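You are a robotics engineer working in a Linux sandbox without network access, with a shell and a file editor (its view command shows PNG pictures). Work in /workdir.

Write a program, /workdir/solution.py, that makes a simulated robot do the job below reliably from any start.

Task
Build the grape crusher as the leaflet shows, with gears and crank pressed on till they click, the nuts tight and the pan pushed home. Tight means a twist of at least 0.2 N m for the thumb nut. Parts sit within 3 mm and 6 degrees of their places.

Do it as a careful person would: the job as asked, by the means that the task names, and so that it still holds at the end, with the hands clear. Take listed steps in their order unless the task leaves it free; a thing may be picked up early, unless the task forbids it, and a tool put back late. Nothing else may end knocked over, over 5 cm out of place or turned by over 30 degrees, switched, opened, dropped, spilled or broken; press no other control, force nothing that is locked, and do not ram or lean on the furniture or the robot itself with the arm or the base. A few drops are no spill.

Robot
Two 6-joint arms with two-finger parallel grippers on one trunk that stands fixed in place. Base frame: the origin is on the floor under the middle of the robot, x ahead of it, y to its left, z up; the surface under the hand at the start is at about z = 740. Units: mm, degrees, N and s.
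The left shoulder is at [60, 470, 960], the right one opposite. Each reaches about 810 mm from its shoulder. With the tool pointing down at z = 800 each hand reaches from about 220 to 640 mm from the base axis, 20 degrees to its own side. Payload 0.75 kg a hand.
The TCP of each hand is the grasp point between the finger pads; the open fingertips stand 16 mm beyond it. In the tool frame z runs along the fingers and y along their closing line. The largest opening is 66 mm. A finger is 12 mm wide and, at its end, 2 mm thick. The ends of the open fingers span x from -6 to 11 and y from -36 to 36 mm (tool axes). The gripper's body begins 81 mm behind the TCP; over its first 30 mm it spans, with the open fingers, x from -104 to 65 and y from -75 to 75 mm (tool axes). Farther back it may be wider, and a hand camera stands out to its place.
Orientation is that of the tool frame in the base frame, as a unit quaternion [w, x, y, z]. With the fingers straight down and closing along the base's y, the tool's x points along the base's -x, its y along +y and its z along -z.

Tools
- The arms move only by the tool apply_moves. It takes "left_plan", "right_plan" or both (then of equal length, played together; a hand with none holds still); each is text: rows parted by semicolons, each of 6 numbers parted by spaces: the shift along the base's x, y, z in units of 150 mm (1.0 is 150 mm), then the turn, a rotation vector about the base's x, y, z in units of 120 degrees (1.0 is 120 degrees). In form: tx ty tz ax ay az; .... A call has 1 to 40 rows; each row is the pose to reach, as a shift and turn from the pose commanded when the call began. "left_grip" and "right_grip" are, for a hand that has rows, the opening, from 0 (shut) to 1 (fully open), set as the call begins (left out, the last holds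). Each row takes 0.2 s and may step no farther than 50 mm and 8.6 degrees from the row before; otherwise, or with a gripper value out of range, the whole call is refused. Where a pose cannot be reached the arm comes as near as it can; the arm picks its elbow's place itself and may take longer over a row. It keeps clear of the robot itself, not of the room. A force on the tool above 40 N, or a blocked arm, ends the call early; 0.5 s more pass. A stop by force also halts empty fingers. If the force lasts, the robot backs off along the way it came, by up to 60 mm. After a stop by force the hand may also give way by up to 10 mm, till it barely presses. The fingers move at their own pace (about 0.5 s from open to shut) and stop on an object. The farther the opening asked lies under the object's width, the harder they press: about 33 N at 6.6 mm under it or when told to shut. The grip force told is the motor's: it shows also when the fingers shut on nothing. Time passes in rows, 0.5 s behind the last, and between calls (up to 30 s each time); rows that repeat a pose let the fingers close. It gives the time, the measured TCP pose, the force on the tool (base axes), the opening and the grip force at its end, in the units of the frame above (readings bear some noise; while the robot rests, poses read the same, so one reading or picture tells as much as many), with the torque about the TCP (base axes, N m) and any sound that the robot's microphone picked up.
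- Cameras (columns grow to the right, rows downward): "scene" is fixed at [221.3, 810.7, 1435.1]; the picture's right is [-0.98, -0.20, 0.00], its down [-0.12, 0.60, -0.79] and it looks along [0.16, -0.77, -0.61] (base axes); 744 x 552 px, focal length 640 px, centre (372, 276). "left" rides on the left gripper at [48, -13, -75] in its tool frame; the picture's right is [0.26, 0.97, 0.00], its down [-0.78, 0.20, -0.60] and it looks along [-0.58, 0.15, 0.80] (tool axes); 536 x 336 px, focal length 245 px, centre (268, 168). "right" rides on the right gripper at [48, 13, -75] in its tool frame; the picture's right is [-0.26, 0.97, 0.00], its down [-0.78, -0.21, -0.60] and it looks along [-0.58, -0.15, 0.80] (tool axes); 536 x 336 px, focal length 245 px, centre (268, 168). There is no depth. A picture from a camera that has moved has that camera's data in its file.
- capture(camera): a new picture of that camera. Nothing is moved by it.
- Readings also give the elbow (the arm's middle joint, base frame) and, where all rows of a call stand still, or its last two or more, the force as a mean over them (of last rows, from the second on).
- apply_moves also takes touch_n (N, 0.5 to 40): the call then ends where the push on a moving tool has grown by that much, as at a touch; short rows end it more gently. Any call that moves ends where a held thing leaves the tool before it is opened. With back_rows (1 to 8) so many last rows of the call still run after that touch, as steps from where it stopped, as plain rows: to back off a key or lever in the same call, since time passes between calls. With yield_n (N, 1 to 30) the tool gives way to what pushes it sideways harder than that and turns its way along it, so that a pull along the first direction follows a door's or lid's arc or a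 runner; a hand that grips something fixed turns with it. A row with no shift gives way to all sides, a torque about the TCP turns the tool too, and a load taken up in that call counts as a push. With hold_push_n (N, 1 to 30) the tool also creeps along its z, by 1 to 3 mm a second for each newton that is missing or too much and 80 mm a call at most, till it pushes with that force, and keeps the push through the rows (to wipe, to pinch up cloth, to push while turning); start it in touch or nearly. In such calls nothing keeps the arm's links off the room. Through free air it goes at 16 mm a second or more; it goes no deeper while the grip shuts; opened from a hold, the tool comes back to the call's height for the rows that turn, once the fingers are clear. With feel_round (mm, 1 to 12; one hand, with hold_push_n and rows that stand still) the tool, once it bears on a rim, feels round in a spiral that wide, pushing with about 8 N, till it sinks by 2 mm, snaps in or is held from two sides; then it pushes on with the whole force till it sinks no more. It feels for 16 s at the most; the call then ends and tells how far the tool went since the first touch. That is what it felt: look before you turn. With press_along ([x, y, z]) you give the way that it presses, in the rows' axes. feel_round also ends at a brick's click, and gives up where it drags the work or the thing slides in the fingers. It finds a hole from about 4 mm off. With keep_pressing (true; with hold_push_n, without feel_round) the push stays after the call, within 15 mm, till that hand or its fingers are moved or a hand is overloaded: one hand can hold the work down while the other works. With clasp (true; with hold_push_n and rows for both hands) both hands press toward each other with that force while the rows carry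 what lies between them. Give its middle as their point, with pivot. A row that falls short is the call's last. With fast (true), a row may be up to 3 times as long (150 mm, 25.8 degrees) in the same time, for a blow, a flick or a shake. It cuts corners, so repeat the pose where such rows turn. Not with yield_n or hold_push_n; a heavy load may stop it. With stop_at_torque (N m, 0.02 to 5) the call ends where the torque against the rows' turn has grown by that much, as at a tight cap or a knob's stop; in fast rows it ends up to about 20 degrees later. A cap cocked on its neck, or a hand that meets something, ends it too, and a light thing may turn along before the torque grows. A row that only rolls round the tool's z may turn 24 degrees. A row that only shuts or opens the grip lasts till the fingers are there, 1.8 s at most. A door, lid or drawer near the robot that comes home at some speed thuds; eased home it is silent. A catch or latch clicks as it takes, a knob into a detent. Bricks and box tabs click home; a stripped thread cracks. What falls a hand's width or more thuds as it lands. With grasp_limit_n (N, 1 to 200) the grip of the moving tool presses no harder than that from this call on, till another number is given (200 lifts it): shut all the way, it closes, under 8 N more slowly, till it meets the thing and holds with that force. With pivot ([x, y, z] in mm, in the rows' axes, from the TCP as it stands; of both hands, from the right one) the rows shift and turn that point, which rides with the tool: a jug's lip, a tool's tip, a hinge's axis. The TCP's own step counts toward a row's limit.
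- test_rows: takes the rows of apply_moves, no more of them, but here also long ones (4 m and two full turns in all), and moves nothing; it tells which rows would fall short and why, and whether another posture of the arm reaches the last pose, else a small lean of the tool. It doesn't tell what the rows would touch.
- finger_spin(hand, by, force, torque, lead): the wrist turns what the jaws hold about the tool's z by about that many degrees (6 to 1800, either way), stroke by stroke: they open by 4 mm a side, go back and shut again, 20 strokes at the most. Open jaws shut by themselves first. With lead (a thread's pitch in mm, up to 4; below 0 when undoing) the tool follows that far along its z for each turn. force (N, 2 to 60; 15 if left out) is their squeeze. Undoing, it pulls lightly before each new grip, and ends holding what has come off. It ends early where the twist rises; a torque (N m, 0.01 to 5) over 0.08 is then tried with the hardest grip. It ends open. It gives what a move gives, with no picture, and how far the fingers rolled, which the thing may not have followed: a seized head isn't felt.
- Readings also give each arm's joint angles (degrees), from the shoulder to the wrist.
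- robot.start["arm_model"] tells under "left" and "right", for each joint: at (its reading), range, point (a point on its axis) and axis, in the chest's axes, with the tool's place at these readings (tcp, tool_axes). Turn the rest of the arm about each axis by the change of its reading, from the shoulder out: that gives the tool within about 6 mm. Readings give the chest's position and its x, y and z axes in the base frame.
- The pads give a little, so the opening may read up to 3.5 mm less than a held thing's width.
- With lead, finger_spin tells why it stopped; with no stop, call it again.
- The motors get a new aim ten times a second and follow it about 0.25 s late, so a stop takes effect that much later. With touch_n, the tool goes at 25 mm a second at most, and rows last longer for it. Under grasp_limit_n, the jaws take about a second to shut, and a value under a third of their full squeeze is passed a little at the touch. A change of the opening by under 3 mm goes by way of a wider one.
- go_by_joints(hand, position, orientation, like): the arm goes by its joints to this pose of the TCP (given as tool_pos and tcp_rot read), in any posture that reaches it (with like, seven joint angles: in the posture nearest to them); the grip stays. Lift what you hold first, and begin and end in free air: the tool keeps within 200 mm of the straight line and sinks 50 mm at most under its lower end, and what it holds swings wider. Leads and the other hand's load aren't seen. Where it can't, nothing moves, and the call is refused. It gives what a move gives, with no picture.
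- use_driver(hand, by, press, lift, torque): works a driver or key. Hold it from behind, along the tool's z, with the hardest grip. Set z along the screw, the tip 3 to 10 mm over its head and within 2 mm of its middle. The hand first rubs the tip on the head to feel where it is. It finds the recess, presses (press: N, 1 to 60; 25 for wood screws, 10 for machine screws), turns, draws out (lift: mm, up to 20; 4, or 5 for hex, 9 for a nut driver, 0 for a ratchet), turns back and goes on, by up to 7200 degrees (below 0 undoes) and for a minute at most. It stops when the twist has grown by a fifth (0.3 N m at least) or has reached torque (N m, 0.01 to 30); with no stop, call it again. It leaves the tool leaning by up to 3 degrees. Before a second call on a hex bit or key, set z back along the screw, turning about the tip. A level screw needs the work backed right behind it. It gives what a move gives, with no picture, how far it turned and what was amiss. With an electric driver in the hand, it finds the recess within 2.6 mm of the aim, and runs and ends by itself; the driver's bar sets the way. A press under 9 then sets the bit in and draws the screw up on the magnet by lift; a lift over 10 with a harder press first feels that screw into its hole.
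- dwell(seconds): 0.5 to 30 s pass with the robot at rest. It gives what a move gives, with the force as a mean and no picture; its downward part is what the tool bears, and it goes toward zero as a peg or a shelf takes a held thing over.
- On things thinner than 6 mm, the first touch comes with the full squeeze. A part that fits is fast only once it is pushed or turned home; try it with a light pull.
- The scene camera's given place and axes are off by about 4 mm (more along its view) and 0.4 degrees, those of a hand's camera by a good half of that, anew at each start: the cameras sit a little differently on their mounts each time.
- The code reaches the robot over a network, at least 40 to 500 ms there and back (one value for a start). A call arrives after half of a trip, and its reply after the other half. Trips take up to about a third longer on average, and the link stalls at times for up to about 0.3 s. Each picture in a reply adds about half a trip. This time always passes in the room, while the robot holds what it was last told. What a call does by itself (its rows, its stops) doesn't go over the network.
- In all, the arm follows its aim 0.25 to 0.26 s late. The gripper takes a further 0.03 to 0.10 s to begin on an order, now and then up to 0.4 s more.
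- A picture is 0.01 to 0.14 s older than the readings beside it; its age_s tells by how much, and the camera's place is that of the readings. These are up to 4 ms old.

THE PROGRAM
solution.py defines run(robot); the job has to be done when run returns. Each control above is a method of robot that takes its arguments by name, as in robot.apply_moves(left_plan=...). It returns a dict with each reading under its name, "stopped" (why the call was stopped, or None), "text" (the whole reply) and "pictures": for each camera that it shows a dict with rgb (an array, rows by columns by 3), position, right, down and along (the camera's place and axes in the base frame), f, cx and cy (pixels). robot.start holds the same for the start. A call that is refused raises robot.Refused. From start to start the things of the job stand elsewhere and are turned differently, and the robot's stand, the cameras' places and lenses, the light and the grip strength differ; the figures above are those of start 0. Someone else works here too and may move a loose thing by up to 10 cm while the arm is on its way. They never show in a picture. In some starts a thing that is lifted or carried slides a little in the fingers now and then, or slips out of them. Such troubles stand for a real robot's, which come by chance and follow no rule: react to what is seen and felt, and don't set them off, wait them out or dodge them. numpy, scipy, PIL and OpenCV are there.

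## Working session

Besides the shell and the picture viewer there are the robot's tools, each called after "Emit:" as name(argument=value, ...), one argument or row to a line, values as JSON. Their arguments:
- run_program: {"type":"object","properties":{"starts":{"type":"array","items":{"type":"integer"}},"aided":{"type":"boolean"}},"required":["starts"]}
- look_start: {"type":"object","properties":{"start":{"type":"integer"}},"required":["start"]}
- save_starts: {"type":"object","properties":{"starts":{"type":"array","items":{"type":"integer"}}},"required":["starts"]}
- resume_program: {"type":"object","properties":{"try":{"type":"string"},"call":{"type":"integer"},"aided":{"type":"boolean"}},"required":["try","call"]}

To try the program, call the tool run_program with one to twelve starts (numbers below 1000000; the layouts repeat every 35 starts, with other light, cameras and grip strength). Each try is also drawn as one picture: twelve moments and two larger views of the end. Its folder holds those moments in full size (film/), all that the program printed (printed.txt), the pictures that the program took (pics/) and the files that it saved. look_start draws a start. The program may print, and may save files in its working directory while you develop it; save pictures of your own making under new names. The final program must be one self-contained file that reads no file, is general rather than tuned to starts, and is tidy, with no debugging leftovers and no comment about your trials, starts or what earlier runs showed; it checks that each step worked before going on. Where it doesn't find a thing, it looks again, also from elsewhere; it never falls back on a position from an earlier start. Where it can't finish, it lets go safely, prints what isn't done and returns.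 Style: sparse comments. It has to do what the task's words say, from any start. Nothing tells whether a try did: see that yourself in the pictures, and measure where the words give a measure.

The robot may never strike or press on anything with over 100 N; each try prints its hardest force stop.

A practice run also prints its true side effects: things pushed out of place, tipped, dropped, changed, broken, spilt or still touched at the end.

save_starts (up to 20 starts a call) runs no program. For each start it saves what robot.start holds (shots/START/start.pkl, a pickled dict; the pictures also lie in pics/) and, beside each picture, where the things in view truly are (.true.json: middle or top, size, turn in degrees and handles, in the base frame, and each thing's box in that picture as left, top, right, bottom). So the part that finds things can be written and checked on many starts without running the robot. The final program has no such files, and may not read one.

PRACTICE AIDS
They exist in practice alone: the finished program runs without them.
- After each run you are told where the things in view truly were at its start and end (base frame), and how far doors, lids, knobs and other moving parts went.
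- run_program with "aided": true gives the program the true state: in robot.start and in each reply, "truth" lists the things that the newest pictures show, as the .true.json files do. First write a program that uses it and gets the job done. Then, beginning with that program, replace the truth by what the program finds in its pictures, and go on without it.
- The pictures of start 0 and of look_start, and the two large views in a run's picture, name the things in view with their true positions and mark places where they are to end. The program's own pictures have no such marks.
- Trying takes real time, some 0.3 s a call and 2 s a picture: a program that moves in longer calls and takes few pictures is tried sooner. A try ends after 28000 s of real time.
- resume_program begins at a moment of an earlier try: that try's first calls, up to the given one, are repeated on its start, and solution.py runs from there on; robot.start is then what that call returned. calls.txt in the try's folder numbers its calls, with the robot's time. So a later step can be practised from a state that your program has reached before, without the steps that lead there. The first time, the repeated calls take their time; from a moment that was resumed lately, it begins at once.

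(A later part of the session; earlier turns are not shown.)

```bash
cd /workdir; cat src/f_arm.py src/g_room.py
```

```text
# ---------------------------------------------------------------- moving an arm

class Link:
    """The robot's controls and its latest readings."""

    def __init__(self, robot):
        self.robot, self.last, self.arms, self.clicks = robot, robot.start, {}, 0

    def call(self, name, **options):
        reply = getattr(self.robot, name)(**options)
        self.clicks += sum('click' in line or 'snap' in line for line in reply['text'].splitlines() if line.startswith('heard'))
        if 'left_tool_pos' in reply:
            self.last = reply
            for arm in self.arms.values():
                arm.read()
        return reply


class Arm:
    """One arm. Each joint rests within a band of friction round its command; the bands are learnt as it moves."""

    def __init__(self, link, h, cal):
        self.link, self.h, self.cal = link, h, cal
        self.held, self.inside, self.adrift, self.worn = None, None, False, False
        self.read()
        self.aim, self.opening = self.q.copy(), 66.0
        self.lags = np.c_[np.zeros(6), [0, 1.8, 0.9, 0.2, 0.3, 0], np.ones(6)]
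        self.vague = np.tile(np.diag([0.15, 0.4, 0.15]) ** 2, (6, 1, 1))
        self.dice = np.random.default_rng(0)

    def read(self):
        r, h = self.link.last, self.h
        w, x, y, z = r[h + '_tcp_rot']
        T = pose(Rotation.from_quat([x, y, z, w]).as_matrix(), r[h + '_tool_pos'])
        q = np.delete(np.array(r[h + '_joint angles'], float), 2)
        weight = np.repeat([1 / 0.04, 1 / 0.12], 3)
        J = jacobian(h, q) * weight[:, None]
        self.q = q + np.linalg.solve(J.T @ J + np.eye(6) / 0.08 ** 2, J.T @ (gap(T, fk(h, q)) * weight))
        self.force, self.torque = np.array(r[h + '_force']), np.array(r[h + '_wrist_torque'])
        self.width = r[h + '_gripper_width']

    @property
    def T(self):
        return self.cal.tool(self.h, self.q)

    def joints(self, T):
        return self.cal.joints(self.h, T)

    def terms(self, q, way):
        lever = leverage(self.h, q)
        band = [0.35, 0.1, 0.15, 0.13, 0.13, 0.2] + np.abs(lever) * [0, 1, 0.4, 0, 0, 0]
        return np.c_[np.ones(6), lever, -band * way]

    def band(self, q):
        """The middle and the half width of the band, as reading minus command."""
        parts = self.terms(q, -1) * self.lags
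        return parts[:, 0] + parts[:, 1], np.maximum(parts[:, 2], 0.02)

    def unsure(self, by):
        self.vague[:, 0, 0] = np.minimum(self.vague[:, 0, 0] + np.square(by), np.maximum(self.vague[:, 0, 0], max(np.max(by), 0.2) ** 2))

    def set_posture(self, q):
        """Goes to these joint commands, whatever the wrist's posture is now."""
        T = fk(self.h, q)
        x, y, z, w = Rotation.from_matrix(T[:3, :3]).as_quat().tolist()
        self.link.call('go_by_joints', hand=self.h, position=T[:3, 3].tolist(), orientation=[w, x, y, z], like=np.insert(q, 2, 0).tolist())
        self.aim, self.adrift = q.copy(), False

    def send(self, aims, grip=None, free=True, **options):
        """Plays joint commands as rows; returns why it stopped early, or None."""
        before = self.q
        if grip is not None:
            options[self.h + '_grip'], self.opening = float(np.clip(grip / 66, 0, 1)), grip
        rest = list(aims)
        while rest:
            start = fk(self.h, self.aim)
            rows = np.array(list(itertools.takewhile(lambda d: norm(d[:3]) < 160, (gap(fk(self.h, q), start) for q in rest[:40]))))
            options[self.h + '_plan'] = '; '.join(' '.join('%.6f' % v for v in np.r_[d[3:] / 150, d[:3] / 120]) for d in rows)
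            reply = self.link.call('apply_moves', **options)
            self.aim, rest = rest[len(rows) - 1].copy(), rest[len(rows):]
            self.unsure(0.04 + 0.001 * min(norm(rows[-1, 3:]), 100) + (norm(rows[-1, :3]) > 1e-4) * np.array([0.05, 0.08, 0.15, 0.2, 0.2, 0.2]))
            if reply['stopped']:
                self.aim = self.q.copy()
                self.unsure(0.8)
                return reply['stopped']
            if 'out of reach' in reply['text']:
                self.set_posture(self.q)
                return 'out of reach'
        if free:
            self.learn(before, aims)
        return None

    def learn(self, before, aims):
        """Corrects the bands by where the joints came to rest."""
        middle, half = self.band(self.q)
        q, way, last = before, np.zeros(6), aims[-1]
        for aim in aims:
            new = np.clip(q, aim + middle - half, aim + middle + half)
            dragged = np.abs(new - q) > 0.01
            q, way, last = new, np.where(dragged, np.sign(new - q), way), np.where(dragged, aim, last)
        went = self.q - before
        moving = np.abs(went) > 0.11
        way = np.where((way == 0) & moving, np.sign(went), way)
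        for j, f in enumerate(self.terms(self.q, way)):
            surprise = self.q[j] - last[j] - f @ self.lags[j]
            if way[j] and (moving[j] or surprise * way[j] < 0):
                gain = self.vague[j] @ f / (f @ self.vague[j] @ f + 0.1 ** 2)
                self.lags[j] += gain * surprise
                self.vague[j] -= np.outer(gain, f @ self.vague[j])

    def rows(self, marks, step):
        """Cuts a path through joint commands into rows of at most step mm."""
        out, last = [], self.aim
        for q in marks:
            size = np.abs(q - last).max()
            probe = [fk(self.h, last + (q - last) * t) for t in np.linspace(0, 1, 2 + int(size / 15))]
            gaps = np.array([gap(a, b) for a, b in zip(probe[1:], probe)]) * (len(probe) - 1)
            turn, shift = np.linalg.norm(gaps.reshape(-1, 2, 3), axis=2).max(0)
            n = max(1, math.ceil(max(shift / step, turn / 8, size / 14)))
            out += [last + (q - last) * (i + 1) / n for i in range(n)]
            last = q
        return out

    def follow(self, path, step=45.0, force=0 * Z, **options):
        """Moves the joints through the path, each command leading its joint across the band and by a force to push with."""
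        last, marks = self.q, []
        for n, q in enumerate(path):
            way, size = np.clip((q - last) / 0.05, -1, 1), np.abs(q - last).max()
            shares = ([0.4 / size] if n == 0 and size > 1 else []) + [1 - d / size for d in (2.5, 0.6) if n == len(path) - 1 and size > 2 * d]
            for share in shares + [1]:
                via = last + (q - last) * share
                middle, half = self.band(via)
                marks.append(via - middle + half * way + self.lead(via, force))
            last = q
        return self.send(self.rows(marks, step), **options)

    def line(self, T, pace=10.0, start=None):
        """The joints along the straight way to T."""
        start = self.T if start is None else start
        d = gap(T, start)
        n = max(1, math.ceil(max(norm(d[3:]) / pace, norm(d[:3]) / (pace / 2))))
        path = [self.joints(moved(start, d * i / n)) for i in range(n + 1)]
        if np.abs(np.diff(path, axis=0)).max() > 60:
            raise Trouble('the wrist would have to flip')
        return path[1:]

    def shift(self, to, point=(0, 0, 0), along=Z, pace=3.0, start=None, **options):
        """Brings a point of the tool straight to a place by rows without a turn, which the arm follows best.

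        Each row is the one that misses least over draws of the bands; a miss along one way counts less."""
        q = self.q if start is None else start
        first = self.cal.tool(self.h, q)
        origin, command, aim, aims = put(first, point), fk(self.h, self.aim), self.aim, []
        draws = self.lags + np.einsum('jab,njb->nja', np.linalg.cholesky(self.vague), self.dice.normal(size=(16, 6, 3)))
        low, high = ((self.terms(q, way) * draws).sum(2) for way in (1, -1))
        low, high, Q = np.minimum(low, q - aim + 0.03), np.maximum(high, q - aim - 0.03), np.tile(q, (16, 1))
        W = np.diag([0.3] * 3 + [1.0] * 3)
        W[3:, 3:] -= 0.65 * np.outer(along, along)
        n = max(1, math.ceil(norm(to - origin) / pace))
        for i in range(n):
            T, J, K = self.cal.tool(self.h, q), jacobian(self.h, q), np.linalg.inv(jacobian(self.h, aim))[:, 3:]
            J[3:] += np.cross(J[:3].T, T[:3, :3] @ point).T * math.pi / 180
            need = np.r_[gap(first, T)[:3], origin + (to - origin) * (i + 1) / n - put(T, point)]
            best = need[3:]
            for size in (9, 4, 1.5, 0.6, 0.2):
                U = best + self.dice.normal(size=(300, 3)) * size * (np.arange(300) > 0)[:, None]
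                A = (aim + U @ K.T)[:, None]
                miss = ((np.clip(Q, A + low, A + high) - q) @ J.T - need) @ W
                best = U[((miss ** 2).sum(2).mean(1) + 0.0005 * ((U - need[3:]) ** 2).sum(1)).argmin()]
            m = max(1, math.ceil(norm(best) / (pace + 2)))
            aims += [ik(self.h, shifted(command, best * (k + 1) / m)) for k in range(m)]
            command, aim = shifted(command, best), aims[-1]
            if not np.isfinite(aim).all():
                raise Trouble('a pose is out of reach')
            Q = np.clip(Q, aim + low, aim + high)
            q = Q.mean(0)
        self.meant = q
        return self.send(aims, **options)

    def settle(self, T, point, within, along, tries, askew=1.3):
        """Corrects in small steps till a point of the tool is where the pose T has it, less exactly along one way."""
        for n in range(tries):
            miss, turned = put(T, point) - put(self.T, point), n == 0 and norm(gap(T, self.T)[:3]) > askew
            if norm(miss - 0.7 * along * (miss @ along)) < within and not turned:
                return
            if self.follow([self.joints(T)]) if turned else self.shift(put(T, point), point, along):
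                return

    def slide(self, T, point, way, within=0.7, reach=8.0):
        """Moves along a way to a pose, most gently at first, till the tool is there or is held up; returns what is left."""
        def left():
            return (put(T, point) - put(self.T, point)) @ way

        start = left()
        for _ in range(2):
            if left() > max(start - 4, within):
                self.shift(put(T, point) - way * max(start - 6, 0), point, way, free=False)
        if left() > start - 4:
            return left()
        before = np.inf
        while within < left() < before - 1.2:
            before = left()
            if self.follow(self.line(shifted(T, way * min(reach - before, 2.5))), 10, free=False):
                break
        return left()

    def lead(self, q, force, point=TIP):
        """How far the commands must be ahead of the joints for a point of the tool to push with a force."""
        T, axes, points = chain(self.h, q)
        return np.cross(axes, put(T, point) - points) @ force / 1000 / STIFFNESS

    def push(self, force, point, way, rest=3, **options):
        """Leans with a force on what a point of the tool touches, ready to follow it along a way."""
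        middle, half = self.band(self.q)
        rate = np.linalg.solve(jacobian(self.h, self.q), np.r_[0, 0, 0, way])
        aim = self.q - middle + half * np.clip(rate / 0.02, -1, 1) + self.lead(self.q, force, point)
        return self.send(self.rows([aim], 10) + [aim] * rest, free=False, **options)

    def relax(self, grip=None):
        return self.send(self.rows([self.q - self.band(self.q)[0]], 20), grip, free=False)

    def grip(self, width, rows=1, **options):
        return self.send([self.aim] * rows, grip=width, free=False, **options)


# ---------------------------------------------------------------- the work place

def hand_shapes(h):
    blade = FINGER.solids[0].copy()
    blade[:4] = [(x, y, 16) for x in (9.5, -4) for y in (0, 2)]
    body = [box(-18, 18, -75, 75, -98, -73), box(-24, 24, -26, 26, -130, -98), box(-36, 36, -36, 36, -235, -125),
            prism([(-104, -88), (-62, -100), (-20, -115), (-20, -140), (-108, -122)], 1, -23, 23),
            put(nominal_mount(h), box(-9, 9, -9, 9, -19, -1))]
    return Shape([blade] + FINGER.solids[1:], 3), Shape(body, 7)


HANDS = {h: hand_shapes(h) for h in SIDE}
TRUNK = Shape([box(-300, 175, -610, 610, 740, 840)] + [cyl(2, shoulder(h) * [1, 1, 0], r, 840, z, 12) for h in SIDE for r, z in ((115, 860), (88, 1030))], 60)
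WALL = -645.0
PARKED = np.array([-12, -42, 130, 0, 85, 0.0])
ON_BOARDS = {'short roller': ('roller board', at(0, 0, 36)), 'long roller': ('roller board', at(0, -70, 36)),
             'yellow gear': ('roller board', at(42.5, -136.1, 55.3)), 'red gear': ('roller board', at(42.5, -200.1, 55.3)),
             'crank': ('hopper board', at(12.6, 0, 80.5))}


class Thing:
    """Something on the table; its pose is kept relative to a fixture if it has an anchor."""

    def __init__(self, cal, kind, shape, local, anchor=None, state='fixed'):
        self.cal, self.kind, self.shape, self.local, self.anchor, self.state = cal, kind, shape, local, anchor, state
        self.way, self.sure, self.failures = 25 * Z, False, 0

    @property
    def T(self):
        return self.cal.fixture(self.anchor) @ self.local if self.anchor else self.local

    def put_at(self, T, anchor=None):
        self.anchor, self.local = anchor, inv(self.cal.fixture(anchor)) @ T if anchor else T


def leaning(azimuth, tilt, roll):
    """The tool's axes when it points down, tilted toward an azimuth."""
    return rot(rot(Z, azimuth) @ -Y, tilt) @ rot(Z, azimuth + roll) @ DOWN


class Bench:
    """What stands where, and how the hands get about and look."""

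    def __init__(self, robot):
        self.link, self.cal, self.things, self.wall = Link(robot), Calibration(), [], -600.0
        self.frame, self.views, self.models, self.wood = None, [], {}, {}
        self.lost_at, self.stocked, self.bumped = np.array([450, 0, TABLE]), False, False
        self.arms = self.link.arms = {h: Arm(self.link, h, self.cal) for h in SIDE}

    def add(self, kind, shape, local, anchor=None, state='fixed'):
        self.things.append(Thing(self.cal, kind, shape, local, anchor, state))
        return self.things[-1]

    def around(self, *skip):
        return [(t.shape, t.T) for t in self.things if t.state != 'held' and t not in skip]

    def ground(self, P):
        """The height of the table or the board under each point."""
        z = np.full(np.shape(P)[:-1], TABLE)
        for t in self.things:
            if t.kind.endswith('board'):
                Q = put(inv(t.T), P)[..., :2]
                z[((Q > t.shape.low[:2]) & (Q < t.shape.high[:2])).all(-1)] = TABLE + 10.5
        return z

    def gap_to(self, shape, T, others, enough, floor=TABLE):
        low = put(T, shape.V).min(0)
        enough = min(enough, low[2] - floor, low[1] - self.wall)
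        return apart_all(shape, T, others + [(TRUNK, np.eye(4))] * bool(low[0] < 200), enough)

    def room(self, h, T, width, others, enough=8.0):
        """The free space round a hand; its body needs more of it than its fingers."""
        finger, body = HANDS[h]
        enough = self.gap_to(body, T, others, enough + 4) - 4
        for L in jaws(width):
            enough = self.gap_to(finger, T @ L, others, enough, TABLE - 2)
        return enough

    def hand_parts(self, h, T, width):
        finger, body = HANDS[h]
        return [(body, T)] + [(finger, T @ L) for L in jaws(width)]

    def park(self, arm):
        if np.abs(arm.q - PARKED).max() > 8:
            self.route(arm, PARKED)

    def travel(self, arm, goal, opening=None):
        """Parks the other arm, then goes to a pose."""
        self.park(self.other(arm))
        self.route(arm, arm.joints(goal), opening)

    def other(self, arm):
        return next(a for a in self.arms.values() if a is not arm)

    def in_way_of(self, arm):
        """The other hand and what it holds."""
        mate = self.other(arm)
        return self.hand_parts(mate.h, mate.T, mate.width) + ([(mate.held.shape, mate.T @ mate.hold)] if mate.held else [])

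    def route(self, arm, goal, opening=None):
        """Goes to joint angles by a way that is clear of everything known."""
        def room(q):
            T = self.cal.tool(arm.h, q)
            free = self.room(arm.h, T, max(arm.width, opening or 0), others, 41 if self.bumped else 16) if chain(arm.h, q)[2][2, 1] > self.wall + 50 else -99
            return T[:3, 3], self.gap_to(arm.held.shape, T @ arm.hold, others, free) if arm.held else free

        def lifts(q):
            T, found = self.cal.tool(arm.h, q), [[]]
            home, back = unit((shoulder(arm.h) - T[:3, 3]) * [1, 1, 0]), -T[:3, 2]
            for d in (60 * back, 50 * Z, 60 * Z + 50 * back, 120 * Z, 130 * Z + 50 * back, 210 * Z + 40 * back, 30 * Z - 45 * X, 90 * Z - 50 * X,
                      100 * Z + 60 * home, 80 * Z + 70 * Y):
                via = self.cal.roughly(arm.h, shifted(T, d))
                if np.isfinite(strain(via)) and np.abs(via - q).max() < 70:
                    found.append([via])
            return found

        def clear(a, b, wanted, slope):
            key = id(a), id(b), wanted
            if key not in known:
                n = 2 + int(np.abs(b - a).max() / 2.5)
                rooms = (room(a + (b - a) * (k + 1) / n) for k in sorted(range(n), key=lambda k: (k + 1) % 4))
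                known[key] = all(free >= min(wanted, *(r - 1.5 + slope * norm(p - end) for end, r in ends)) for p, free in rooms)
            return known[key]

        if arm.adrift:
            arm.set_posture(arm.q)
        others, known = self.around() + self.in_way_of(arm), {}
        ends, (waist, *_, roll) = [room(arm.q), room(goal)], (arm.q + goal) / 2
        high, *inward = np.array([[w, -25, 95, 0, 80, r] for w, r in ((waist, roll), (30, arm.q[5]), (30, goal[5]))])
        routes = [[arm.q] + a + middle + b + [goal] for a, b, middle in itertools.product(lifts(arm.q), lifts(goal), ([], [high], inward))]
        routes.sort(key=lambda r: np.abs(np.diff(r, axis=0) * [1, 1, 1, 0.5, 0.5, 0.3]).max(1).sum() + 3 * len(r))
        for wanted, slope, step in [(40, 0.4, 25)] * self.bumped + [(15, 0.2, 30 if arm.held else 45), (12, 0.06, 20), (7, 0.02, 15), (1, 0, 10)]:
            for marks in routes:
                legs = list(zip(marks, marks[1:]))
                if all(clear(a, b, wanted, slope) for a, b in legs[-1:] + legs[:-1]):
                    stop = arm.follow(marks[1:], step, grip=opening)
                    if stop:
                        self.bumped |= 'force' in stop or 'blocked' in stop
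                        raise Trouble('the %s arm was stopped on its way: %s' % (arm.h, stop))
                    return
        raise Trouble('the %s arm finds no free way' % arm.h)

    # ------------------------------------------------------------ looking

    def view_of(self, arm, picture):
        view = View(picture)
        view.hand, view.q, view.T = arm.h, arm.q.copy(), self.cal.camera(arm.h, arm.q)
        view.set_fingers(arm.T, arm.width)
        return view

    def snap(self, arm, calibrate=True):
        view = self.view_of(arm, self.link.call('capture', camera=arm.h)['pictures'][arm.h])
        if calibrate and not arm.held:
            self.calibrate(view)
        return view

    def refresh(self, *views):
        for view in views:
            view.place(self.cal.camera(view.hand, view.q))

    def calibrate(self, view, names=tuple(FIXTURES)):
        """Fits the fixtures that a view shows, and learns from them."""
        taken = False
        for thing in self.things:
            if thing.kind in names:
                self.refresh(view)
                T, doubt = self.cal.expect(view, thing.kind)
                others = self.around(thing)
                sight = Sight(view, thing.shape, T, others)
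                if len(sight.i) > 40 and sight.lines(T)[3].sum() > 250:
                    slack = spread(0.12, 0.3) if thing.kind == 'frame' else spread(0.4, 1.5)
                    fit = locate(view, thing.shape, T, doubt, others, slack)
                    if not (fit.support > 0.6 and fit.strain < 30) and self.stocked and fit.size > 900:
                        wide = locate(view, thing.shape, T, doubt + spread([0, 0, 3], [15, 15, 0]), others, slack)
                        if wide.support > max(0.72, fit.support + 0.1 * (fit.strain < 30)) and wide.strain < 20:
                            self.cal.loosen(thing.kind, 15, 3)
                            fit = wide
                    if fit.support > 0.6 and fit.strain < 30:
                        self.cal.add(view, thing.kind, fit)
                        taken = True
        self.refresh(view)
        return taken

    def viewpoints(self, h, point, distance):
        """Tool poses that show a point over the fingertips, with their joints and what they cost."""
        x, y, _ = point - shoulder(h)
        outward = math.degrees(math.atan2(y, x))
        R = [leaning(outward + a, tilt, roll) for tilt in (0, 18, 34, 50) for a in ((-70, -35, 0, 35, 70) if tilt else (0,))
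             for roll in range(-135, 181, 45)]
        spot = self.cal.mount(h)[:3, 3] + unit([-0.29, -0.06 * SIDE[h], 1]) * distance
        T = np.array([pose(r, point - r @ spot) for r in R])
        q = self.cal.roughly(h, T)
        return T, q, strain(q) + np.abs((q - self.arms[h].q) * [1, 1, 1, 0.6, 0.6, 0.5]).max(1) / 90

    def look_at(self, point, distance, arms=None, unlike=(), skip=(), slope=55, size=12):
        """Takes a picture of a point, from another side than the views that it shall be unlike."""
        others, options = self.around(*skip), []
        rim = point + np.array([[0, 0, 0], [1, 0, 0], [-1, 0, 0], [0, 1, 0], [0, -1, 0]]) * size
        for arm in arms or self.arms.values():
            for T, q, cost in zip(*self.viewpoints(arm.h, point, distance)):
                if np.isfinite(cost):
                    eye = put(T, self.cal.mount(arm.h)[:3, 3])
                    cost += ((angle(point - eye, -Z) - 90 + slope) / 25) ** 2
                    cost += sum(3 * max(1 - angle(point - eye, point - v.eye) / 40, 0) for v in unlike)
                    options.append((cost, arm, T, eye))
        best = None
        for cost, arm, T, eye in sorted(options, key=lambda o: o[0]):
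            if best and cost > best[0]:
                break
            if self.room(arm.h, T, 66, self.around(), 20) > 14:
                cost += 4 * np.any([shape.hides(put(inv(U), eye), put(inv(U), rim)) for shape, U in others] or [[False]], 0).mean()
                if not best or cost < best[0]:
                    best = cost, arm, T
        if not best:
            raise Trouble('no hand can look at a place')
        _, arm, T = best
        self.travel(arm, T, None if arm.held else 66)
        return self.snap(arm)
```

```bash
cd /workdir; cat src/h_find.py src/i_loose.py
```

```text
# ---------------------------------------------------------------- finding things

CELLS = np.array([(x, y, TABLE + 12) for x in range(260, 780, 25) for y in range(-660, 530, 25) if math.hypot(x - 60, abs(y) - 470) < 750])
GRID = np.stack(np.mgrid[240:860:3, -700:620:3], -1).astype(float)


def footprints(votes, half, yaws, rim, count):
    """The scores and poses of the rectangles on the grid that hold the most votes against a rim round them."""
    n = int((norm(half) + rim) / 3) + 1
    best, heading, found = np.full(votes.shape, -9.0), np.zeros(votes.shape), []
    for yaw in yaws:
        out = (np.abs(np.stack(np.mgrid[-n:n + 1, -n:n + 1] * 3.0, -1) @ rot(Z, yaw)[:2, :2]) - half).max(2)
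        inside, outside = out < 0, (out > rim / 3) & (out < rim)
        score = cv2.filter2D(votes, -1, inside / inside.sum() - outside / max(outside.sum(), 1), borderType=cv2.BORDER_CONSTANT)
        best, heading = np.maximum(score, best), np.where(score > best, yaw, heading)
    for _ in range(count):
        k = np.unravel_index(best.argmax(), best.shape)
        found.append((best[k], pose(rot(Z, heading[k]), [*GRID[k], TABLE])))
        best[(np.abs((GRID - GRID[k]) @ found[-1][1][:2, :2]) < half + 7).all(2)] = -9
    return found


class Finder(Bench):
    """Finds the fixtures and the loose parts."""

    def begin(self):
        self.cal.reset()
        self.things, self.views = [], []
        for arm in self.arms.values():
            self.models[arm.h] = self.snap(arm)
            fit_fingers(self.models[arm.h], self.cal, arm.width)
            arm.set_posture(arm.q)
        self.find_frame()
        self.find_leaflet()
        self.survey(self.views)
        self.find_boards()

    def find_frame(self):
        for h, y in (('left', -20), ('right', -80), ('left', 150), ('right', -250)):
            view = self.look_at(np.array([480, y, TABLE + 50]), 380, [self.arms[h]], slope=35)
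            r, g, b = np.moveaxis(view.img, 2, 0)
            pixels = np.stack(np.meshgrid(np.arange(view.w), np.arange(view.h)), -1)
            green = (g > 1.15 * r + 3) & (g > 1.1 * b + 3) & view.free & (view.on_plane(pixels, TABLE + 50)[..., 0] < 700)
            n, labels, stats, middles = cv2.connectedComponentsWithStats(cv2.morphologyEx(green.astype(np.uint8), cv2.MORPH_CLOSE, disc(2)))
            if n < 2 or stats[1:, 4].max() < 2500:
                continue
            middle = view.on_plane(middles[1 + stats[1:, 4].argmax()], TABLE + 50)
            T = at(middle[0], middle[1], TABLE)
            for _ in range(4):
                T = shifted(T, middle - view.on_plane(pixels[view.cover([(FRAME, T)]) & view.free].mean(0), TABLE + 50))
            self.cal.base['frame'] = T
            self.frame = self.add('frame', FRAME, np.eye(4), 'frame')
            if self.calibrate(view):
                break
            self.things.remove(self.frame)
        else:
            raise Trouble('the frame is not found')
        self.wall = self.frame.T[1, 3] + WALL
        self.leaflet = self.add('leaflet', LEAFLET, at(170, 0, 0), 'frame')
        self.views.append(view)
        for arm in sorted(self.arms.values(), key=lambda a: a.h != h):
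            views = [view] if arm.h == h else []
            while len(views) < 3:
                views.append(self.look_at(put(self.frame.T, [0, 0, 80]), 360 - 55 * len(views), [arm], views, [self.frame]))
                self.views.append(views[-1])

    def survey(self, views):
        """Takes pictures till the whole table has been in sight."""
        need = np.ones(len(CELLS))
        for view in views:
            need[self.shown(view)] *= 0.3
        for arm in sorted(self.arms.values(), key=lambda a: -np.abs(a.q - PARKED).max()):
            mine = CELLS[:, 1] * SIDE[arm.h] < self.frame.T[1, 3] * SIDE[arm.h] + 40
            points = CELLS[mine][arm.dice.permutation(mine.sum())[:30]]
            T, q = (np.concatenate(a) for a in zip(*(self.viewpoints(arm.h, p, 330)[:2] for p in points)))
            keep = np.isfinite(strain(q)) & (T[:, 2, 3] > TABLE + 190)
            T, q = T[keep], q[keep]
            model = self.models[arm.h]
            eyes = T @ self.cal.mount(arm.h)
            sees = np.array([self.shown(model, E, False) for E in eyes])
            for _ in range(9):
                effort = 1.5 + strain(q) + np.abs((q - arm.q) * [1, 1, 1, 0.6, 0.6, 0.5]).max(1) / 60
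                top = [k for k in np.argsort(-(sees @ (need * mine)) / effort)[:30] if self.room(arm.h, T[k], 66, self.around(), 30) > 25]
                for k in top:
                    sees[k] = self.shown(model, eyes[k])
                k = max(top, key=lambda k: sees[k] @ (need * mine) / effort[k], default=None)
                if k is None or sees[k] @ (need * mine) < 6:
                    break
                self.travel(arm, T[k], None if arm.held else 66)
                views.append(self.snap(arm))
                need[self.shown(views[-1])] *= 0.1
                sees[k] = False
        return views

    def shown(self, view, eye=None, hiding=True):
        """Which cells of the table a view shows well, or would show from another place."""
        eye = view.T if eye is None else eye
        Q = put(inv(eye), CELLS)
        far = np.linalg.norm(Q, axis=1)
        ok = view.clear(view.pixel(Q * [1.06, 1.1, 1])) & view.clear(view.pixel(Q)) & (Q[:, 2] > 50) & (Q[:, 2] < 390) & (eye[2, 3] - TABLE > 0.5 * far)
        for shape, T in self.around() if hiding else ():
            ok[ok] = ~shape.hides(put(inv(T), eye[:3, 3]), put(inv(T), CELLS[ok] + Z * 6))
        return ok

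    def mosaic(self, views, z, hidden, paint):
        """The table from above at a height, from what paint makes of each view; it fades to zero where it was not seen."""
        total, colour = np.zeros(GRID.shape[:2]), 0
        for view in views:
            Q = put(inv(view.T), np.dstack([GRID, z + 0 * total]))
            uv, far = view.pixel(Q), np.linalg.norm(Q, axis=2)
            weight = view.clear(uv, view.free & ~view.cover(hidden, 2)) * (Q[..., 2] > 50) * ((view.eye[2] - TABLE) / far) ** 3 * (300 / far) ** 2
            colour += view.sample(uv, paint(view).astype(np.float32)) * weight
            total += weight
        return colour / (total + 0.02)

    @lru_cache(4)
    def tints(self, view):
        """Lightness, blueness and purpleness against the table's wood."""
        if view.hand not in self.wood:
            seen = np.vstack([v.sample(v.project(CELLS[None, self.shown(v)]))[0] for v in self.views if v.hand == view.hand and self.shown(v).any()])
            r, g, b = seen.T
            seen = seen[(r > 1.2 * b) & (r > 1.08 * g) & (2.2 * b > g)]
            self.wood[view.hand] = np.median(seen[seen[:, 1] > np.percentile(seen[:, 1], 55)], 0)
        r, g, b = np.moveaxis(np.log((view.img + 6) / (self.wood[view.hand] + 6)), 2, 0)
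        return g, b - r, r + b - 2 * g

    def find_leaflet(self):
        others, T, doubt = self.around(self.leaflet), self.frame.T @ at(198, 0, 0), spread([0.3, 0.3, 3], [20, 30, 2])
        views = sorted(self.views, key=lambda v: -Sight(v, LEAFLET, T, others).share)[:3]
        guesses = [locate(v, LEAFLET, T @ pose(rot(Z, a)), doubt, others).T for v in views for a in (-5, 0, 5)]
        fit = max((Fit(LEAFLET, views, U, doubt, (5, 4, 3, 2, 1.4, 1), others) for U in guesses), key=lambda f: f.support)
        if fit.support > 0.6:
            self.leaflet.put_at(fit.T, 'frame')

    def find_boards(self):
        def brown(view):
            _, blue, purple = self.tints(view)
            return np.clip((purple - 0.13) / 0.07, -1, 1) * (blue < 0.22) * (purple > -0.25)

        votes = self.mosaic(self.views, TABLE + 10, self.around(), brown)
        for name, side in (('roller board', -1), ('hopper board', 1)):
            shape = FIXTURES[name]
            mine = (GRID[..., 1] - self.frame.T[1, 3]) * side > 0
            score, T = footprints(votes * mine, (shape.high - shape.mid)[:2], range(-16, 17), 0, 1)[0]
            if score < 0.3:
                raise Trouble('the %s is not found' % name)
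            self.cal.base[name] = T @ at(*-shape.mid[:2], 0)
            self.add(name, shape, np.eye(4), name)
        for kind, (board, local) in ON_BOARDS.items():
            thing = self.add(kind, SHAPES[kind], local, board, 'loose')
            thing.way = 28 * Z if kind.endswith('roller') else 2 * Z - 26 * thing.T[:3, 0]
        for view in sorted(self.views, key=lambda v: -v.eye[2]):
            self.calibrate(view, ('roller board', 'hopper board'))
        self.refresh(*self.views)


# ---------------------------------------------------------------- the loose parts

ROLLERS, GEARS = ('short roller', 'long roller'), ('yellow gear', 'red gear')
COUNT = {**dict.fromkeys(SHAPES, 1), 'bar': 2, 'nut': 4, 'block': 4}
ALIKE = [(k,) for k in SHAPES if k not in ('nut', 'block')] + [('nut', 'block')]
NEAR = {**dict.fromkeys(SHAPES, 190), 'hopper': 270, 'pan': 240, 'bar': 225, 'nut': 150, 'block': 150}
SIDES_UP = {'hopper': [(Z, 180)], 'pan': [(Z, 360)], 'bar': [(Z, 180), (-Z, 180), (X, 360)],
            'block': [(Z, 180), (-Z, 180), (X, 360), (Y, 360)], 'nut': [(Z, 1), (-Z, 1), (X, 360), (unit([-5, 0, 6.4]), 360)],
            'crank': [(unit([-9, 0, 1]), 360), (unit([0, 25, 1]), 360), (unit([0, -25, 1]), 360)],
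            **dict.fromkeys(ROLLERS, [(Z, 360)]), **dict.fromkeys(GEARS, [(-X, 30), (unit([0, 0.268, 1]), 360)])}
OUTLINE = {**dict.fromkeys(SHAPES, 400), 'hopper': 1000, 'pan': 650, 'bar': 820, 'block': 190, 'nut': 140, 'crank': 260}
FOOT = {'hopper': ((57, 90), 30), 'pan': ((50, 45), 30), 'bar': ((7, 88), 14), 'nut': ((11, 11), 18), 'crank': ((16, 16), 30),
        **dict.fromkeys(ROLLERS, ((40, 20), 20)), **dict.fromkeys(GEARS, ((17, 17), 24))}
ENDS = {'pan': Shape([box(-73.6, -51, -8, 8, -7, 7)], 2), **{k: Shape(SHAPES[k].solids[2:], 2) for k in ROLLERS}}


def ramp(v, a, b):
    return np.clip((v - a) / (b - a), 0, 1)


def likeness(kind, light, blue, purple):
    """How much a colour is like that of a kind of part."""
    if kind in ('nut', 'yellow gear'):
        return ramp(purple, -0.1, -0.35)
    if kind == 'red gear':
        return ramp(purple, 0.7, 1.1)
    if kind == 'block':
        return ramp(blue, 0.1, 0.3) * ramp(light, -0.9, -0.5)
    if kind == 'bar':
        return ramp(blue, 0.05, 0.25) * ramp(light, -0.3, -0.7)
    return ramp(blue, 0.08, 0.25)


def odd_turns(kind, R):
    """How a part may be turned that leans on something; a bar rolls about its length."""
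    if kind == 'bar':
        return [rot(Z, a) @ R @ rot(Y, b) for a in (-2, 0, 2) for b in range(0, 360, 12)]
    n = 220 if kind == 'nut' else 110
    z, a = 1 - (2 * np.arange(n) + 1) / n, np.arange(n) * 2.39996
    ups = np.c_[np.sqrt(1 - z * z) * np.cos(a), np.sqrt(1 - z * z) * np.sin(a), z]
    return [onto(X if kind in GEARS else Z, up) @ rot(Z, a) for up in ups for a in range(0, {'block': 180, 'crank': 360}.get(kind, 1), 20)]


class Seeker(Finder):
    """Finds the loose parts and how they lie."""

    def laid(self, shape, R, place):
        """The pose of a shape let down on what is under a place."""
        T = pose(R, np.r_[place[:2], 0] - R @ shape.mid)
        P = put(T, shape.dots)
        return shifted(T, Z * (self.ground(P) - P[:, 2]).max())

    def merit(self, kind, fit):
        """How well a fit's edges and colours agree with its views."""
        inside, outside = [[0]], [[0]]
        for sight in fit.sights:
            view = sight.view
            if len(sight.i) > 8:
                mask = view.cover([(sight.shape, fit.T)]).astype(np.uint8)
                like = likeness(kind, *self.tints(view))
                inside.append(like[(mask > 0) & view.free])
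                outside.append(like[(cv2.dilate(mask, disc(5)) > cv2.dilate(mask, disc(1))) & view.free])
        usual = sum(OUTLINE[kind] * s.view.f / norm(s.view.eye - fit.T[:3, 3]) * s.share for s in fit.sights) + 20
        fit.colour = np.concatenate(inside).mean() - np.concatenate(outside).mean()
        P = put(fit.T, SHAPES[kind].dots)
        afloat = abs((P[:, 2] - self.ground(P)).min())
        return (fit.support - 0.4) * math.sqrt(fit.size / usual) + 0.3 * fit.colour - 0.015 * np.clip(afloat - 2, 0, 8)

    def headed(self, fit, others):
        """The fit or the one turned end for end, whichever has the handle or the shaft's tip in sight; its clue tells how clearly."""
        shape, views = SHAPES[fit.kind], [s.view for s in fit.sights]
        turned = Fit(shape, views, fit.T @ pose(rot(Z, 180)), spread(1, 1), others=others)
        turned.kind, turned.merit = fit.kind, self.merit(fit.kind, turned)
        clues = [[Sight(v, ENDS[fit.kind], T, others + [(shape, T)]) for v in views] for T in (fit.T, turned.T)]
        clue = sum(sign * s.share * (s.terms(T, 1.4)[2] - 0.45) for sign, T, sights in zip((1, -1), (fit.T, turned.T), clues) for s in sights)
        fit = fit if clue > 0 else turned
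        fit.clue = abs(clue)
        return fit

    def lying(self, kind, views, place, others, reach=9, yaws=None, keep=6, thorough=True):
        """Fits a part that lies near a place; yaws is a footprint's heading, if that is known."""
        shape, guesses = SHAPES[kind], []
        for up, period in SIDES_UP[kind]:
            headings = np.arange(0, period, 15 if shape.radius < 30 else 6)
            if yaws is not None:
                headings = [yaws + a + b for a in range(0, period, 180) for b in (-3, 0, 3)]
            guesses += [self.laid(shape, rot(Z, a) @ onto(up, Z), place) for a in headings]
        fit = self.best(kind, views, guesses, reach, others, keep)
        level = np.ptp(self.ground(fit.T[:3, 3] + ring(2, 0, shape.radius + 4))) == 0
        if thorough and (shape.radius < 45 or kind == 'bar') and fit.support > 0.35 and (fit.support < 0.7 or not level):
            other = self.best(kind, views, [self.laid(shape, R, fit.T[:3, 3]) for R in odd_turns(kind, fit.T[:3, :3])], 9, others, 16)
            fit = other if other.merit > fit.merit + 0.02 else fit
        return self.headed(fit, others) if kind in ENDS else fit

    def best(self, kind, views, guesses, reach, others, keep):
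        shape = SHAPES[kind]
        scale = np.mean([v.f / norm(v.eye - guesses[0][:3, 3]) for v in views])
        blur = 3 if shape.radius > 30 else 2 if scale > 1.2 else 1
        steps = np.arange(-reach, reach + 0.1, reach / math.ceil(reach * scale / blur / 1.3))
        guesses = rank(shape, views, guesses, lattice(steps, steps, [-6, -3, 0, 3]), blur, others)[:keep]
        sigmas = (5, 4, 3, 2.4, 2, 1.4, 1, 0.8, 0.8) if blur == 3 else (2.4, 2, 1.4, 1.4, 1, 1, 0.8, 0.8, 0.8)
        fits = [Fit(shape, views, T, spread([5, 4, 5] if kind == 'bar' else 10, 4, T[:3, :3]), sigmas, others) for T in guesses]
        for fit in fits:
            fit.kind, fit.merit, fit.clue = kind, self.merit(kind, fit), 1
        return max(fits, key=lambda f: f.merit)

    def spot(self, kinds, views, count):
        """The likeliest parts of some kinds in some views, among what no known thing explains."""
        def paint(view):
            like = np.max([likeness(k, *self.tints(view)) for k in kinds], 0)
            return like if len(kinds) == 1 else 0.6 * like + 0.5 * cv2.GaussianBlur(view.edge_power()[0], (0, 0), 1.5)

        def cloth(view):
            _, blue, purple = self.tints(view)
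            return (blue > 0.6) | (purple < -0.25)

        kind, others, z = kinds[0], self.around(), self.ground(np.dstack([GRID, GRID[..., 0]])) + 10
        hidden = [(t.shape, t.T) for t in self.things if t.state != 'held' and not t.kind.endswith('board')]
        votes = self.mosaic(views, z, hidden, paint) * (GRID[..., 0] > self.frame.T[0, 3] - 250) * (GRID[..., 1] > self.wall)
        if len(kinds) > 1:
            patches = cv2.morphologyEx((self.mosaic(views, z, hidden, cloth) > 0.35).astype(np.uint8), cv2.MORPH_CLOSE, disc(7))
            votes *= 1 - 0.8 * cv2.dilate(cv2.erode(patches, disc(8)), disc(18))
        half, rim = FOOT[kind]
        yaws, fits = [0] if half[0] == half[1] else range(0, 180, 3 if kind == 'bar' else 10), []
        for score, T in footprints(votes, np.array(half), yaws, rim, count):
            T = self.laid(SHAPES[kind], T[:3, :3], T[:3, 3])
            clear = {v: Sight(v, SHAPES[kind], T, others).share * (v.eye[2] - TABLE) / norm(v.eye - T[:3, 3]) ** 2 for v in views}
            good = [v for v in sorted(views, key=lambda v: -clear[v])[:3] if clear[v] > 0.4 * max(clear.values())]
            if score > 0.12 and good:
                reach, yaw = 7 if kind == 'nut' else 30 if kind == 'pan' else 24, rvec(T[:3, :3])[2] if kind == 'bar' else None
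                fit = max((self.lying(k, good, put(T, SHAPES[kind].mid), others, reach, yaw, 4, False) for k in kinds), key=lambda f: f.merit)
                fits.append((fit.merit + 0.4 * score, fit))
        return [fit for _, fit in sorted(fits, key=lambda f: -f[0])]

    def inspect(self, kinds, T, thing=None):
        """Takes two close looks at a place and fits the part that lies there, if one does."""
        shape, views = SHAPES[kinds[0]], []
        middle = put(T, shape.mid)
        for _ in range(2):
            views.append(self.look_at(middle, NEAR[kinds[0]], None, views, [thing], 60, min(shape.radius, 45)))
        self.refresh(*views)
        reach = 12 if shape.radius < 30 else 36 if 'bar' in kinds else 24
        fit = max((self.lying(k, views, middle, self.around(thing), reach) for k in kinds), key=lambda f: f.merit)
        if (fit.merit < 0.5 or fit.clue < 0.25) and fit.support > 0.5:
            views.append(self.look_at(put(fit.T, shape.mid), NEAR[kinds[0]], None, views, [thing], 45, min(shape.radius, 45)))
            fit = max((self.lying(k, views, put(fit.T, shape.mid), self.around(thing), reach) for k in kinds), key=lambda f: f.merit)
        return fit if fit.merit > (0.3 if fit.kind == 'bar' else 0.42) and fit.support > 0.55 else None

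    def missing(self, kinds):
        return [k for k in kinds for _ in range(COUNT[k] - sum(t.kind == k for t in self.things))]

    def gather(self, views):
        """Adds the missing parts that these views show; a doubtful one gets a closer look."""
        def known(fit):
            return any(t.kind in COUNT and norm(t.T[:3, 3] - fit.T[:3, 3]) < 16 for t in self.things if t.state != 'held')

        for kinds in ALIKE:
            for fit in self.spot(kinds, views, 2 * len(self.missing(kinds)) + 4) if self.missing(kinds) else ():
                if self.missing(kinds) and fit.merit > 0.1 and not known(fit):
                    if fit.merit < 0.5 or fit.kind not in self.missing(kinds):
                        fit = self.inspect(kinds, fit.T)
                    if fit and fit.kind in self.missing(kinds) and not known(fit):
                        self.add(fit.kind, SHAPES[fit.kind], fit.T, None, 'loose')

    def recover(self, place):
        """Looks for missing parts round a place, then all over the table."""
        place, views = np.r_[place[:2], TABLE + 10], []
        for attempt in range(5):
            if not self.missing(COUNT):
                return
            if attempt < 3:
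                views.append(self.look_at(place, 330, None, views, (), 68, 70))
            self.gather(views if attempt < 3 else self.survey([]))
        if self.missing(COUNT):
            raise Trouble('not found: ' + ', '.join(self.missing(COUNT)))

    def take_stock(self):
        self.begin()
        self.gather(self.views)
        for _ in range(2):
            if self.missing(COUNT):
                self.gather(self.survey([]))
        self.leaflet.put_at(self.leaflet.T)
        self.stocked, self.views = True, []
```

```bash
cd /workdir; cat src/j_plan.py
```

```text
# ---------------------------------------------------------------- grasps, and plans that chain them

STAND_OFF = 42.0
LANDMARKS = lattice([-56, 50], [-90, -45, 0, 45, 90], [10, 60, 115])


def fan(point, closing, approach, leans, depth, width, cost=0.0):
    """Grasps that close along one line, leaning about it, with the fingertips this far beyond a point."""
    grasps = []
    for lean, y in itertools.product(leans, (closing, -closing)):
        z = rot(closing, lean) @ approach
        R = np.array([np.cross(y, z), y, z]).T
        grasps.append((pose(R, point + z * depth - R @ TIP), width, cost))
    return grasps


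def grasps_of(kind):
    o = np.zeros(3)
    if kind == 'block':
        return (fan(o, X, -Z, range(0, 181, 6), 4.5, 18) + fan(o, Y, -Z, range(0, 181, 15), 5, 27.8, 1.0)
                + fan([-1, 0, 5.6], Y, -Z, range(30, 55, 6), 6, 27.8, 1.0) + fan(9.5 * Y, Z, X, range(0, 360, 15), 5, 16.6, 1.5))
    if kind == 'nut':
        return fan(2.5 * Z, Y, -Z, range(0, 181, 9), 4, 25.8)
    if kind == 'bar':
        spots = [(y * Y + 4.75 * Z, abs(y) / 50) for y in (0, 20, -20, 44, -44, 60, -60)]
        return sum((fan(p, X, -Z, range(0, 66, 6), 4.5, 14, c) + fan(p, X, Z, range(0, 61, 15), 2.3, 14, c)
                    + fan(p, Z, X, range(-60, 61, 15), 4, 8.5, c) for p, c in spots), [])
    if kind.endswith('roller'):
        return sum((fan(x * X, Y, -Z, range(-50, 21, 10), 5, 39.2, abs(x) / 20) for x in (0, -12)), [])
    if kind.endswith('gear'):
        ways = o, rot(X, 15) @ Y, rot(X, 15) @ -Z
        return [(G, w, c + 2 * (1 - G[0, 2])) for G, w, c in fan(*ways, range(-90, 1, 10), 3, 45.4) + fan(*ways, range(-80, -59, 5), 0, 45.4, 1)]
    if kind == 'crank':
        grasps = fan(o, Y, -Z, range(-80, 1, 10), 5, 21.2) + fan(o, Y, -Z, range(-60, 1, 20), 1.5, 21.2, 2)
        return [(pose(rot(X, a)) @ G, w, c + (a / 70) ** 2) for a in range(-48, 49, 12) for G, w, c in grasps]
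    if kind == 'pan':
        walls = (fan([-48.8, y, z], X, -Z, range(-50, 51, 10), 7, 2) for y, z in ((-24, 12), (0, 16.5), (24, 12)))
        return sum(walls, fan(-62 * X, Y, -Z, range(-70, -9, 10), 4, 16, 3.5))
    return (fan([0, 41, 36], unit([0, 46.1, -8.9]), -unit([0, 8.9, 46.1]), range(-60, 61, 10), 7, 1.7)
            + fan([44.1, 0, 36], unit([46.1, 0, -6.2]), -unit([6.2, 0, 46.1]), range(-60, 61, 10), 7, 1.7))


def spins(kind):
    """The turns that leave a part as it is."""
    axis, step = {'nut': (Z, 15), 'pan': (Z, 360), 'crank': (Z, 360), 'short roller': (X, 6), 'long roller': (X, 6),
                  'yellow gear': (X, 30), 'red gear': (X, 30)}.get(kind, (Z, 180))
    return np.array([pose(rot(axis, a)) for a in range(0, 360, step)])


def usable(kind, G, width):
    """Whether a grasp leaves the rest of the hand clear of the part."""
    finger, body = HANDS['left']
    shape = SHAPES[kind]
    return apart(body, G, shape, np.eye(4), 9) > 8 and min(apart(finger, G @ L, shape, np.eye(4), 2) for L in jaws(width + 6)) > 1.5


class Station:
    """A pose at which a part may be taken or left; way leads out of it. A twisted grasp turns the part as it shuts."""

    def __init__(self, T, way, cost=0.0, role='table', twist=(0, 0, 0)):
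        self.T, self.way, self.cost, self.role, self.twist = T, np.asarray(way, float), cost, role, np.asarray(twist, float)

    def tools(self, grasps, spins):
        T = self.T @ spins @ grasps[:, None]
        if self.twist.any():
            tips = T[..., :3, :3] @ TIP + T[..., :3, 3]
            T[..., :3, :3] = rmat(self.twist) @ T[..., :3, :3]
            T[..., :3, 3] = tips - T[..., :3, :3] @ TIP
        return T


class Grasp:
    """The tool's pose at a station, and the pose of the part between its shut fingers."""

    def __init__(self, arm, T, width, station, part):
        self.arm, self.T, self.width, self.station, self.part = arm, T, width, station, part
        self.spare = 5 if station.role == 'goal' else 7 + 0.25 * norm(station.twist)


class Planner(Seeker):
    """Finds how to take a part and get it to a goal, setting it down or handing it over on the way if need be."""

    grasp_lists = {}

    def free_spots(self, thing, avoid=()):
        """Level places with room round them for a part, well spread."""
        size = max(thing.shape.radius * 0.75, 30)
        P = lattice(np.arange(-200, 160, 20), np.arange(-560, 500, 20), [0]) + self.frame.T[:3, 3]
        rims = np.array([self.ground(P + d) for d in ring(2, 0, min(thing.shape.radius, 62) + 6, 12)])
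        P[:, 2] = rims[0] + 12
        others = [(t.shape, t.T) for t in self.things if t is not thing and t.state != 'held' and not t.kind.endswith('board')]
        posts = [(np.vstack(t.shape.solids[1:]), t.T) for t in self.things if t.kind.endswith('board')]
        room = np.min([shape.depth(put(inv(T), P)) for shape, T in others + list(avoid)], 0)
        for V, T in posts:
            room = np.minimum(room, np.linalg.norm(put(T, V)[:, None, :2] - P[:, :2], axis=2).min(0))
        reach = np.min([np.linalg.norm(P - shoulder(h), axis=1) for h in SIDE], 0)
        room = np.minimum(room, P[:, 1] - self.wall - 70)
        keep = (np.ptp(rims, axis=0) == 0) & (room > size + 8) & (reach < 680) & (reach > 370) & (P[:, 0] - self.frame.T[0, 3] > size - 225)
        P, score, spots = P[keep], np.minimum(room[keep], size + 40) - 0.06 * np.linalg.norm(P[keep] - self.frame.T[:3, 3] + 130 * X, axis=1), []
        while len(P) and len(spots) < 14:
            spots.append(P[score.argmax()])
            far = np.linalg.norm(P - spots[-1], axis=1) > 55
            P, score = P[far], score[far]
        return spots

    def stopovers(self, thing, avoid=()):
        sides = enumerate(SIDES_UP[thing.kind][:{'block': 4, 'nut': 3}.get(thing.kind, 1)])
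        stations = [Station(self.laid(thing.shape, rot(Z, a) @ onto(up, Z), p), 25 * Z, 1.5 * (n > 0) + norm(p - thing.T[:3, 3]) / 400)
                    for (n, (up, period)), p in itertools.product(sides, self.free_spots(thing, avoid)) for a in range(0, period, 30 if n else 15)]
        if thing.kind == 'bar':
            stations += [Station(pose(rot(Z, a) @ rot(X, b) @ rot(Y, c), [400, 0, 1010]), 0 * Z, 1.5, 'air')
                         for a in range(0, 180, 30) for b in (-40, 0, 40, 90) for c in range(0, 360, 30)]
        return stations

    def reach_costs(self, h, T, way):
        """A quick price for tool poses, from the arm's posture and the table alone."""
        cost = np.full(T.shape[:-2], np.inf)
        body = HANDS[h][1]
        ok = (T[..., 2, 2] < 0.3) & (T[..., 2, :3] @ body.V[::3].T + T[..., 2, 3:] > TABLE + 8).all(-1)
        T = T[ok]
        back, out = T.copy(), T.copy()
        back[:, :3, 3] -= T[:, :3, 2] * STAND_OFF
        out[:, :3, 3] += way
        q = [self.cal.roughly(h, U) for U in (T, back, out)]
        swing = np.maximum(np.abs(q[1] - q[0]).max(1), np.abs(q[2] - q[0]).max(1))
        lean = 0.8 * (1 + T[:, 2, 2]) + 4 * np.minimum(T[:, 2, 0], 0) ** 2
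        lean += 2 * np.maximum(1 - (q[0][:, 4] - 10) / 30, 0) ** 2
        cost[ok] = np.nan_to_num(strain(q[0]) + 0.5 * np.maximum(strain(q[1]), strain(q[2])) + (swing / 30) ** 4 + lean, nan=np.inf, posinf=np.inf)
        return cost

    def blindness(self, h, T):
        """A price for tool poses whose camera sees little of the frame."""
        C = T @ self.cal.mount(h)
        Q = (put(self.frame.T, LANDMARKS) - C[..., None, :3, 3]) @ C[..., :3, :3]
        seen = (np.abs(Q[..., 0]) < Q[..., 2]) & (Q[..., 1] > -0.62 * Q[..., 2]) & (Q[..., 1] < 0.25 * Q[..., 2])
        return 3 * np.maximum(1 - seen.sum(-1) / 4, 0) ** 2

    def crowding(self, thing, grasp, others, least):
        """The price of how little room a grasp leaves at a station."""
        h, T, way, wide = grasp.arm.h, grasp.T, grasp.station.way, grasp.width + grasp.spare
        room, price = self.room(h, T, wide, others), 0
        if room > least and grasp.station.twist.any():
            room = min(room, self.room(h, T, wide + 4, [(thing.shape, thing.T)]) + 1)
            price = 4 * (apart_all(thing.shape, shifted(grasp.part, 3 * Z), others, 6) < -1)
        if room > least:
            near = min(self.room(h, shifted(T, -T[:3, 2] * d), wide, others) for d in (12, 26, STAND_OFF))
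            room = min(room, near, *(self.room(h, shifted(T, way * share), grasp.width, others) for share in (0.5, 1)))
        if room > least and grasp.station.role == 'table':
            room = min(room, self.gap_to(thing.shape, shifted(grasp.part, 6 * Z), others, 6) * 2 - 3)
        return price + 1.5 * (1 - room / 8) ** 2 + 1.5 * max(2.2 - room, 0) if room > least else np.inf

    def starts(self, thing, twisted):
        """Where a part is, and the twists that a grasp may have against it."""
        twists = [0 * Z]
        if twisted and thing.state == 'loose' and not thing.anchor and thing.kind in ('block', 'bar', 'nut'):
            leans = [thing.T[:3, 1] * a for a in (0, -10, 10, -20, 20)] if thing.kind == 'bar' else [0 * Z]
            twists = [rvec(rot(Z, a) @ rmat(lean)) for a in (0, -12, 12, -24, 24, -33, 33) for lean in leans]
        return [Station(thing.T, thing.way, (norm(t) / 12) ** 2, 'start', t) for t in twists]

    def plan(self, thing, goals, stopovers=(), twisted=False):
        """The cheapest chain of grasps from where a part is to a goal, as (take, leave) pairs, and its price."""
        kind, arms = thing.kind, list(self.arms.values())
        if kind not in self.grasp_lists:
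            self.grasp_lists[kind] = [g for g in grasps_of(kind) if usable(kind, *g[:2])]
        classes = [(arm, *g) for arm in arms for g in self.grasp_lists[kind]]
        holder = next((a for a in arms if a.held is thing), None)
        if holder:
            classes.append((holder, inv(holder.hold), holder.span, 0.0))
        starts = self.starts(thing, twisted)
        stations, S = starts + list(goals) + list(stopovers), spins(kind)
        G, hands = np.array([c[1] for c in classes]), np.array([c[0].h for c in classes])
        table = np.empty((len(stations), len(classes), len(S)), np.float32)
        for (m, station), h in itertools.product(enumerate(stations), SIDE):
            T = station.tools(G[hands == h], S)
            table[m, hands == h] = self.reach_costs(h, T, station.way) + station.cost / 2
            if station.role == 'goal':
                table[m, hands == h] += self.blindness(h, at(*station.way) @ T)
        table += np.array([c[3] for c in classes])[:, None] / 2
        if holder:
            table[0], table[0, -1] = np.inf, 0
            table[1:1 + len(goals), -1] += 10 * holder.worn
        air = np.array([s.role == 'air' for s in stations])
        others, checked = self.around(thing), {(0, len(classes) - 1, 0)} if holder else set()
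        costs, other_hand = table.min(2), hands[:, None] != np.array(list(SIDE))
        for _ in range(4000):
            chain, price = cheapest(costs, len(starts), len(starts) + len(goals), air, other_hand, len(classes) - 1 if holder else None)
            if not chain:
                break
            steps, sound = [], True
            for m, k in chain:
                n = int(table[m, k].argmin())
                T = stations[m].tools(G[k:k + 1], S[n:n + 1])[0, 0]
                steps.append(Grasp(classes[k][0], T, classes[k][2], stations[m], T @ inv(G[k])))
                if sound and (m, k, n) not in checked:
                    checked.add((m, k, n))
                    extra = self.crowding(thing, steps[-1], others, -1 if holder and k == len(classes) - 1 else 0.7)
                    table[m, k, n] += extra
                    costs[m, k], sound = table[m, k].min(), extra < 0.25
            for i in range(1, len(steps) - 1, 2):
                give, take = steps[i:i + 2]
                if sound and give.station.role == 'air' and not self.can_pass(give, take):
                    costs[chain[i + 1]], sound = np.inf, False
            if sound:
                return list(zip(steps[::2], steps[1::2])), price
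        return None, np.inf

    def best_plan(self, thing, goals, avoid=()):
        legs, price = self.plan(thing, goals)
        if price > 5:
            legs, price = self.plan(thing, goals, (), True)
        if price > 7.5:
            legs, price = self.plan(thing, goals, self.stopovers(thing, avoid), True)
        return legs, price

    def can_pass(self, give, take):
        giver = self.hand_parts(give.arm.h, give.T, give.width + 12)
        return (norm(give.T[:3, 3] - take.T[:3, 3]) > 38 and angle(give.T[:3, 2], take.T[:3, 2]) > 70
                and min(self.room(take.arm.h, shifted(take.T, -take.T[:3, 2] * d), take.width + 14, giver, 14) for d in (0, STAND_OFF)) > 12)


def cheapest(costs, starts, first, air, other_hand, held):
    """The best chain of (station, grasp), by up to three grasps. The stations are starts, goals and, from first on, stopovers.

    In the air a part can only pass from one hand to the other."""
    values, moves = [costs[starts:first].min(0)], []
    for _ in range(2 if len(costs) > first else 0):
        onward = costs[first:] + values[-1]
        if held is not None:
            onward[:, held] = np.inf
        by_hand = np.stack([np.where(air[first:, None] & ~other_hand[:, j], np.inf, onward) for j in (0, 1)])
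        then, rest = by_hand.argmin(2), by_hand.min(2)
        mine = other_hand[:, 0].astype(int)
        total = costs[first:] + rest[mine].T + 3.0
        via = total.argmin(0)
        moves.append((first + via, then[mine, via]))
        values.append(total.min(0))
    totals = costs[:starts].min(0) + np.array(values)
    legs, k = np.unravel_index(totals.argmin(), totals.shape)
    price, chain = float(totals[legs, k]), [(costs[:starts, k].argmin(), k)]
    if not np.isfinite(price):
        return None, price
    for via, then in moves[:legs][::-1]:
        chain += [(via[k], k), (via[k], then[k])]
        k = then[k]
    return chain + [(starts + costs[starts:first, k].argmin(), k)], price
```

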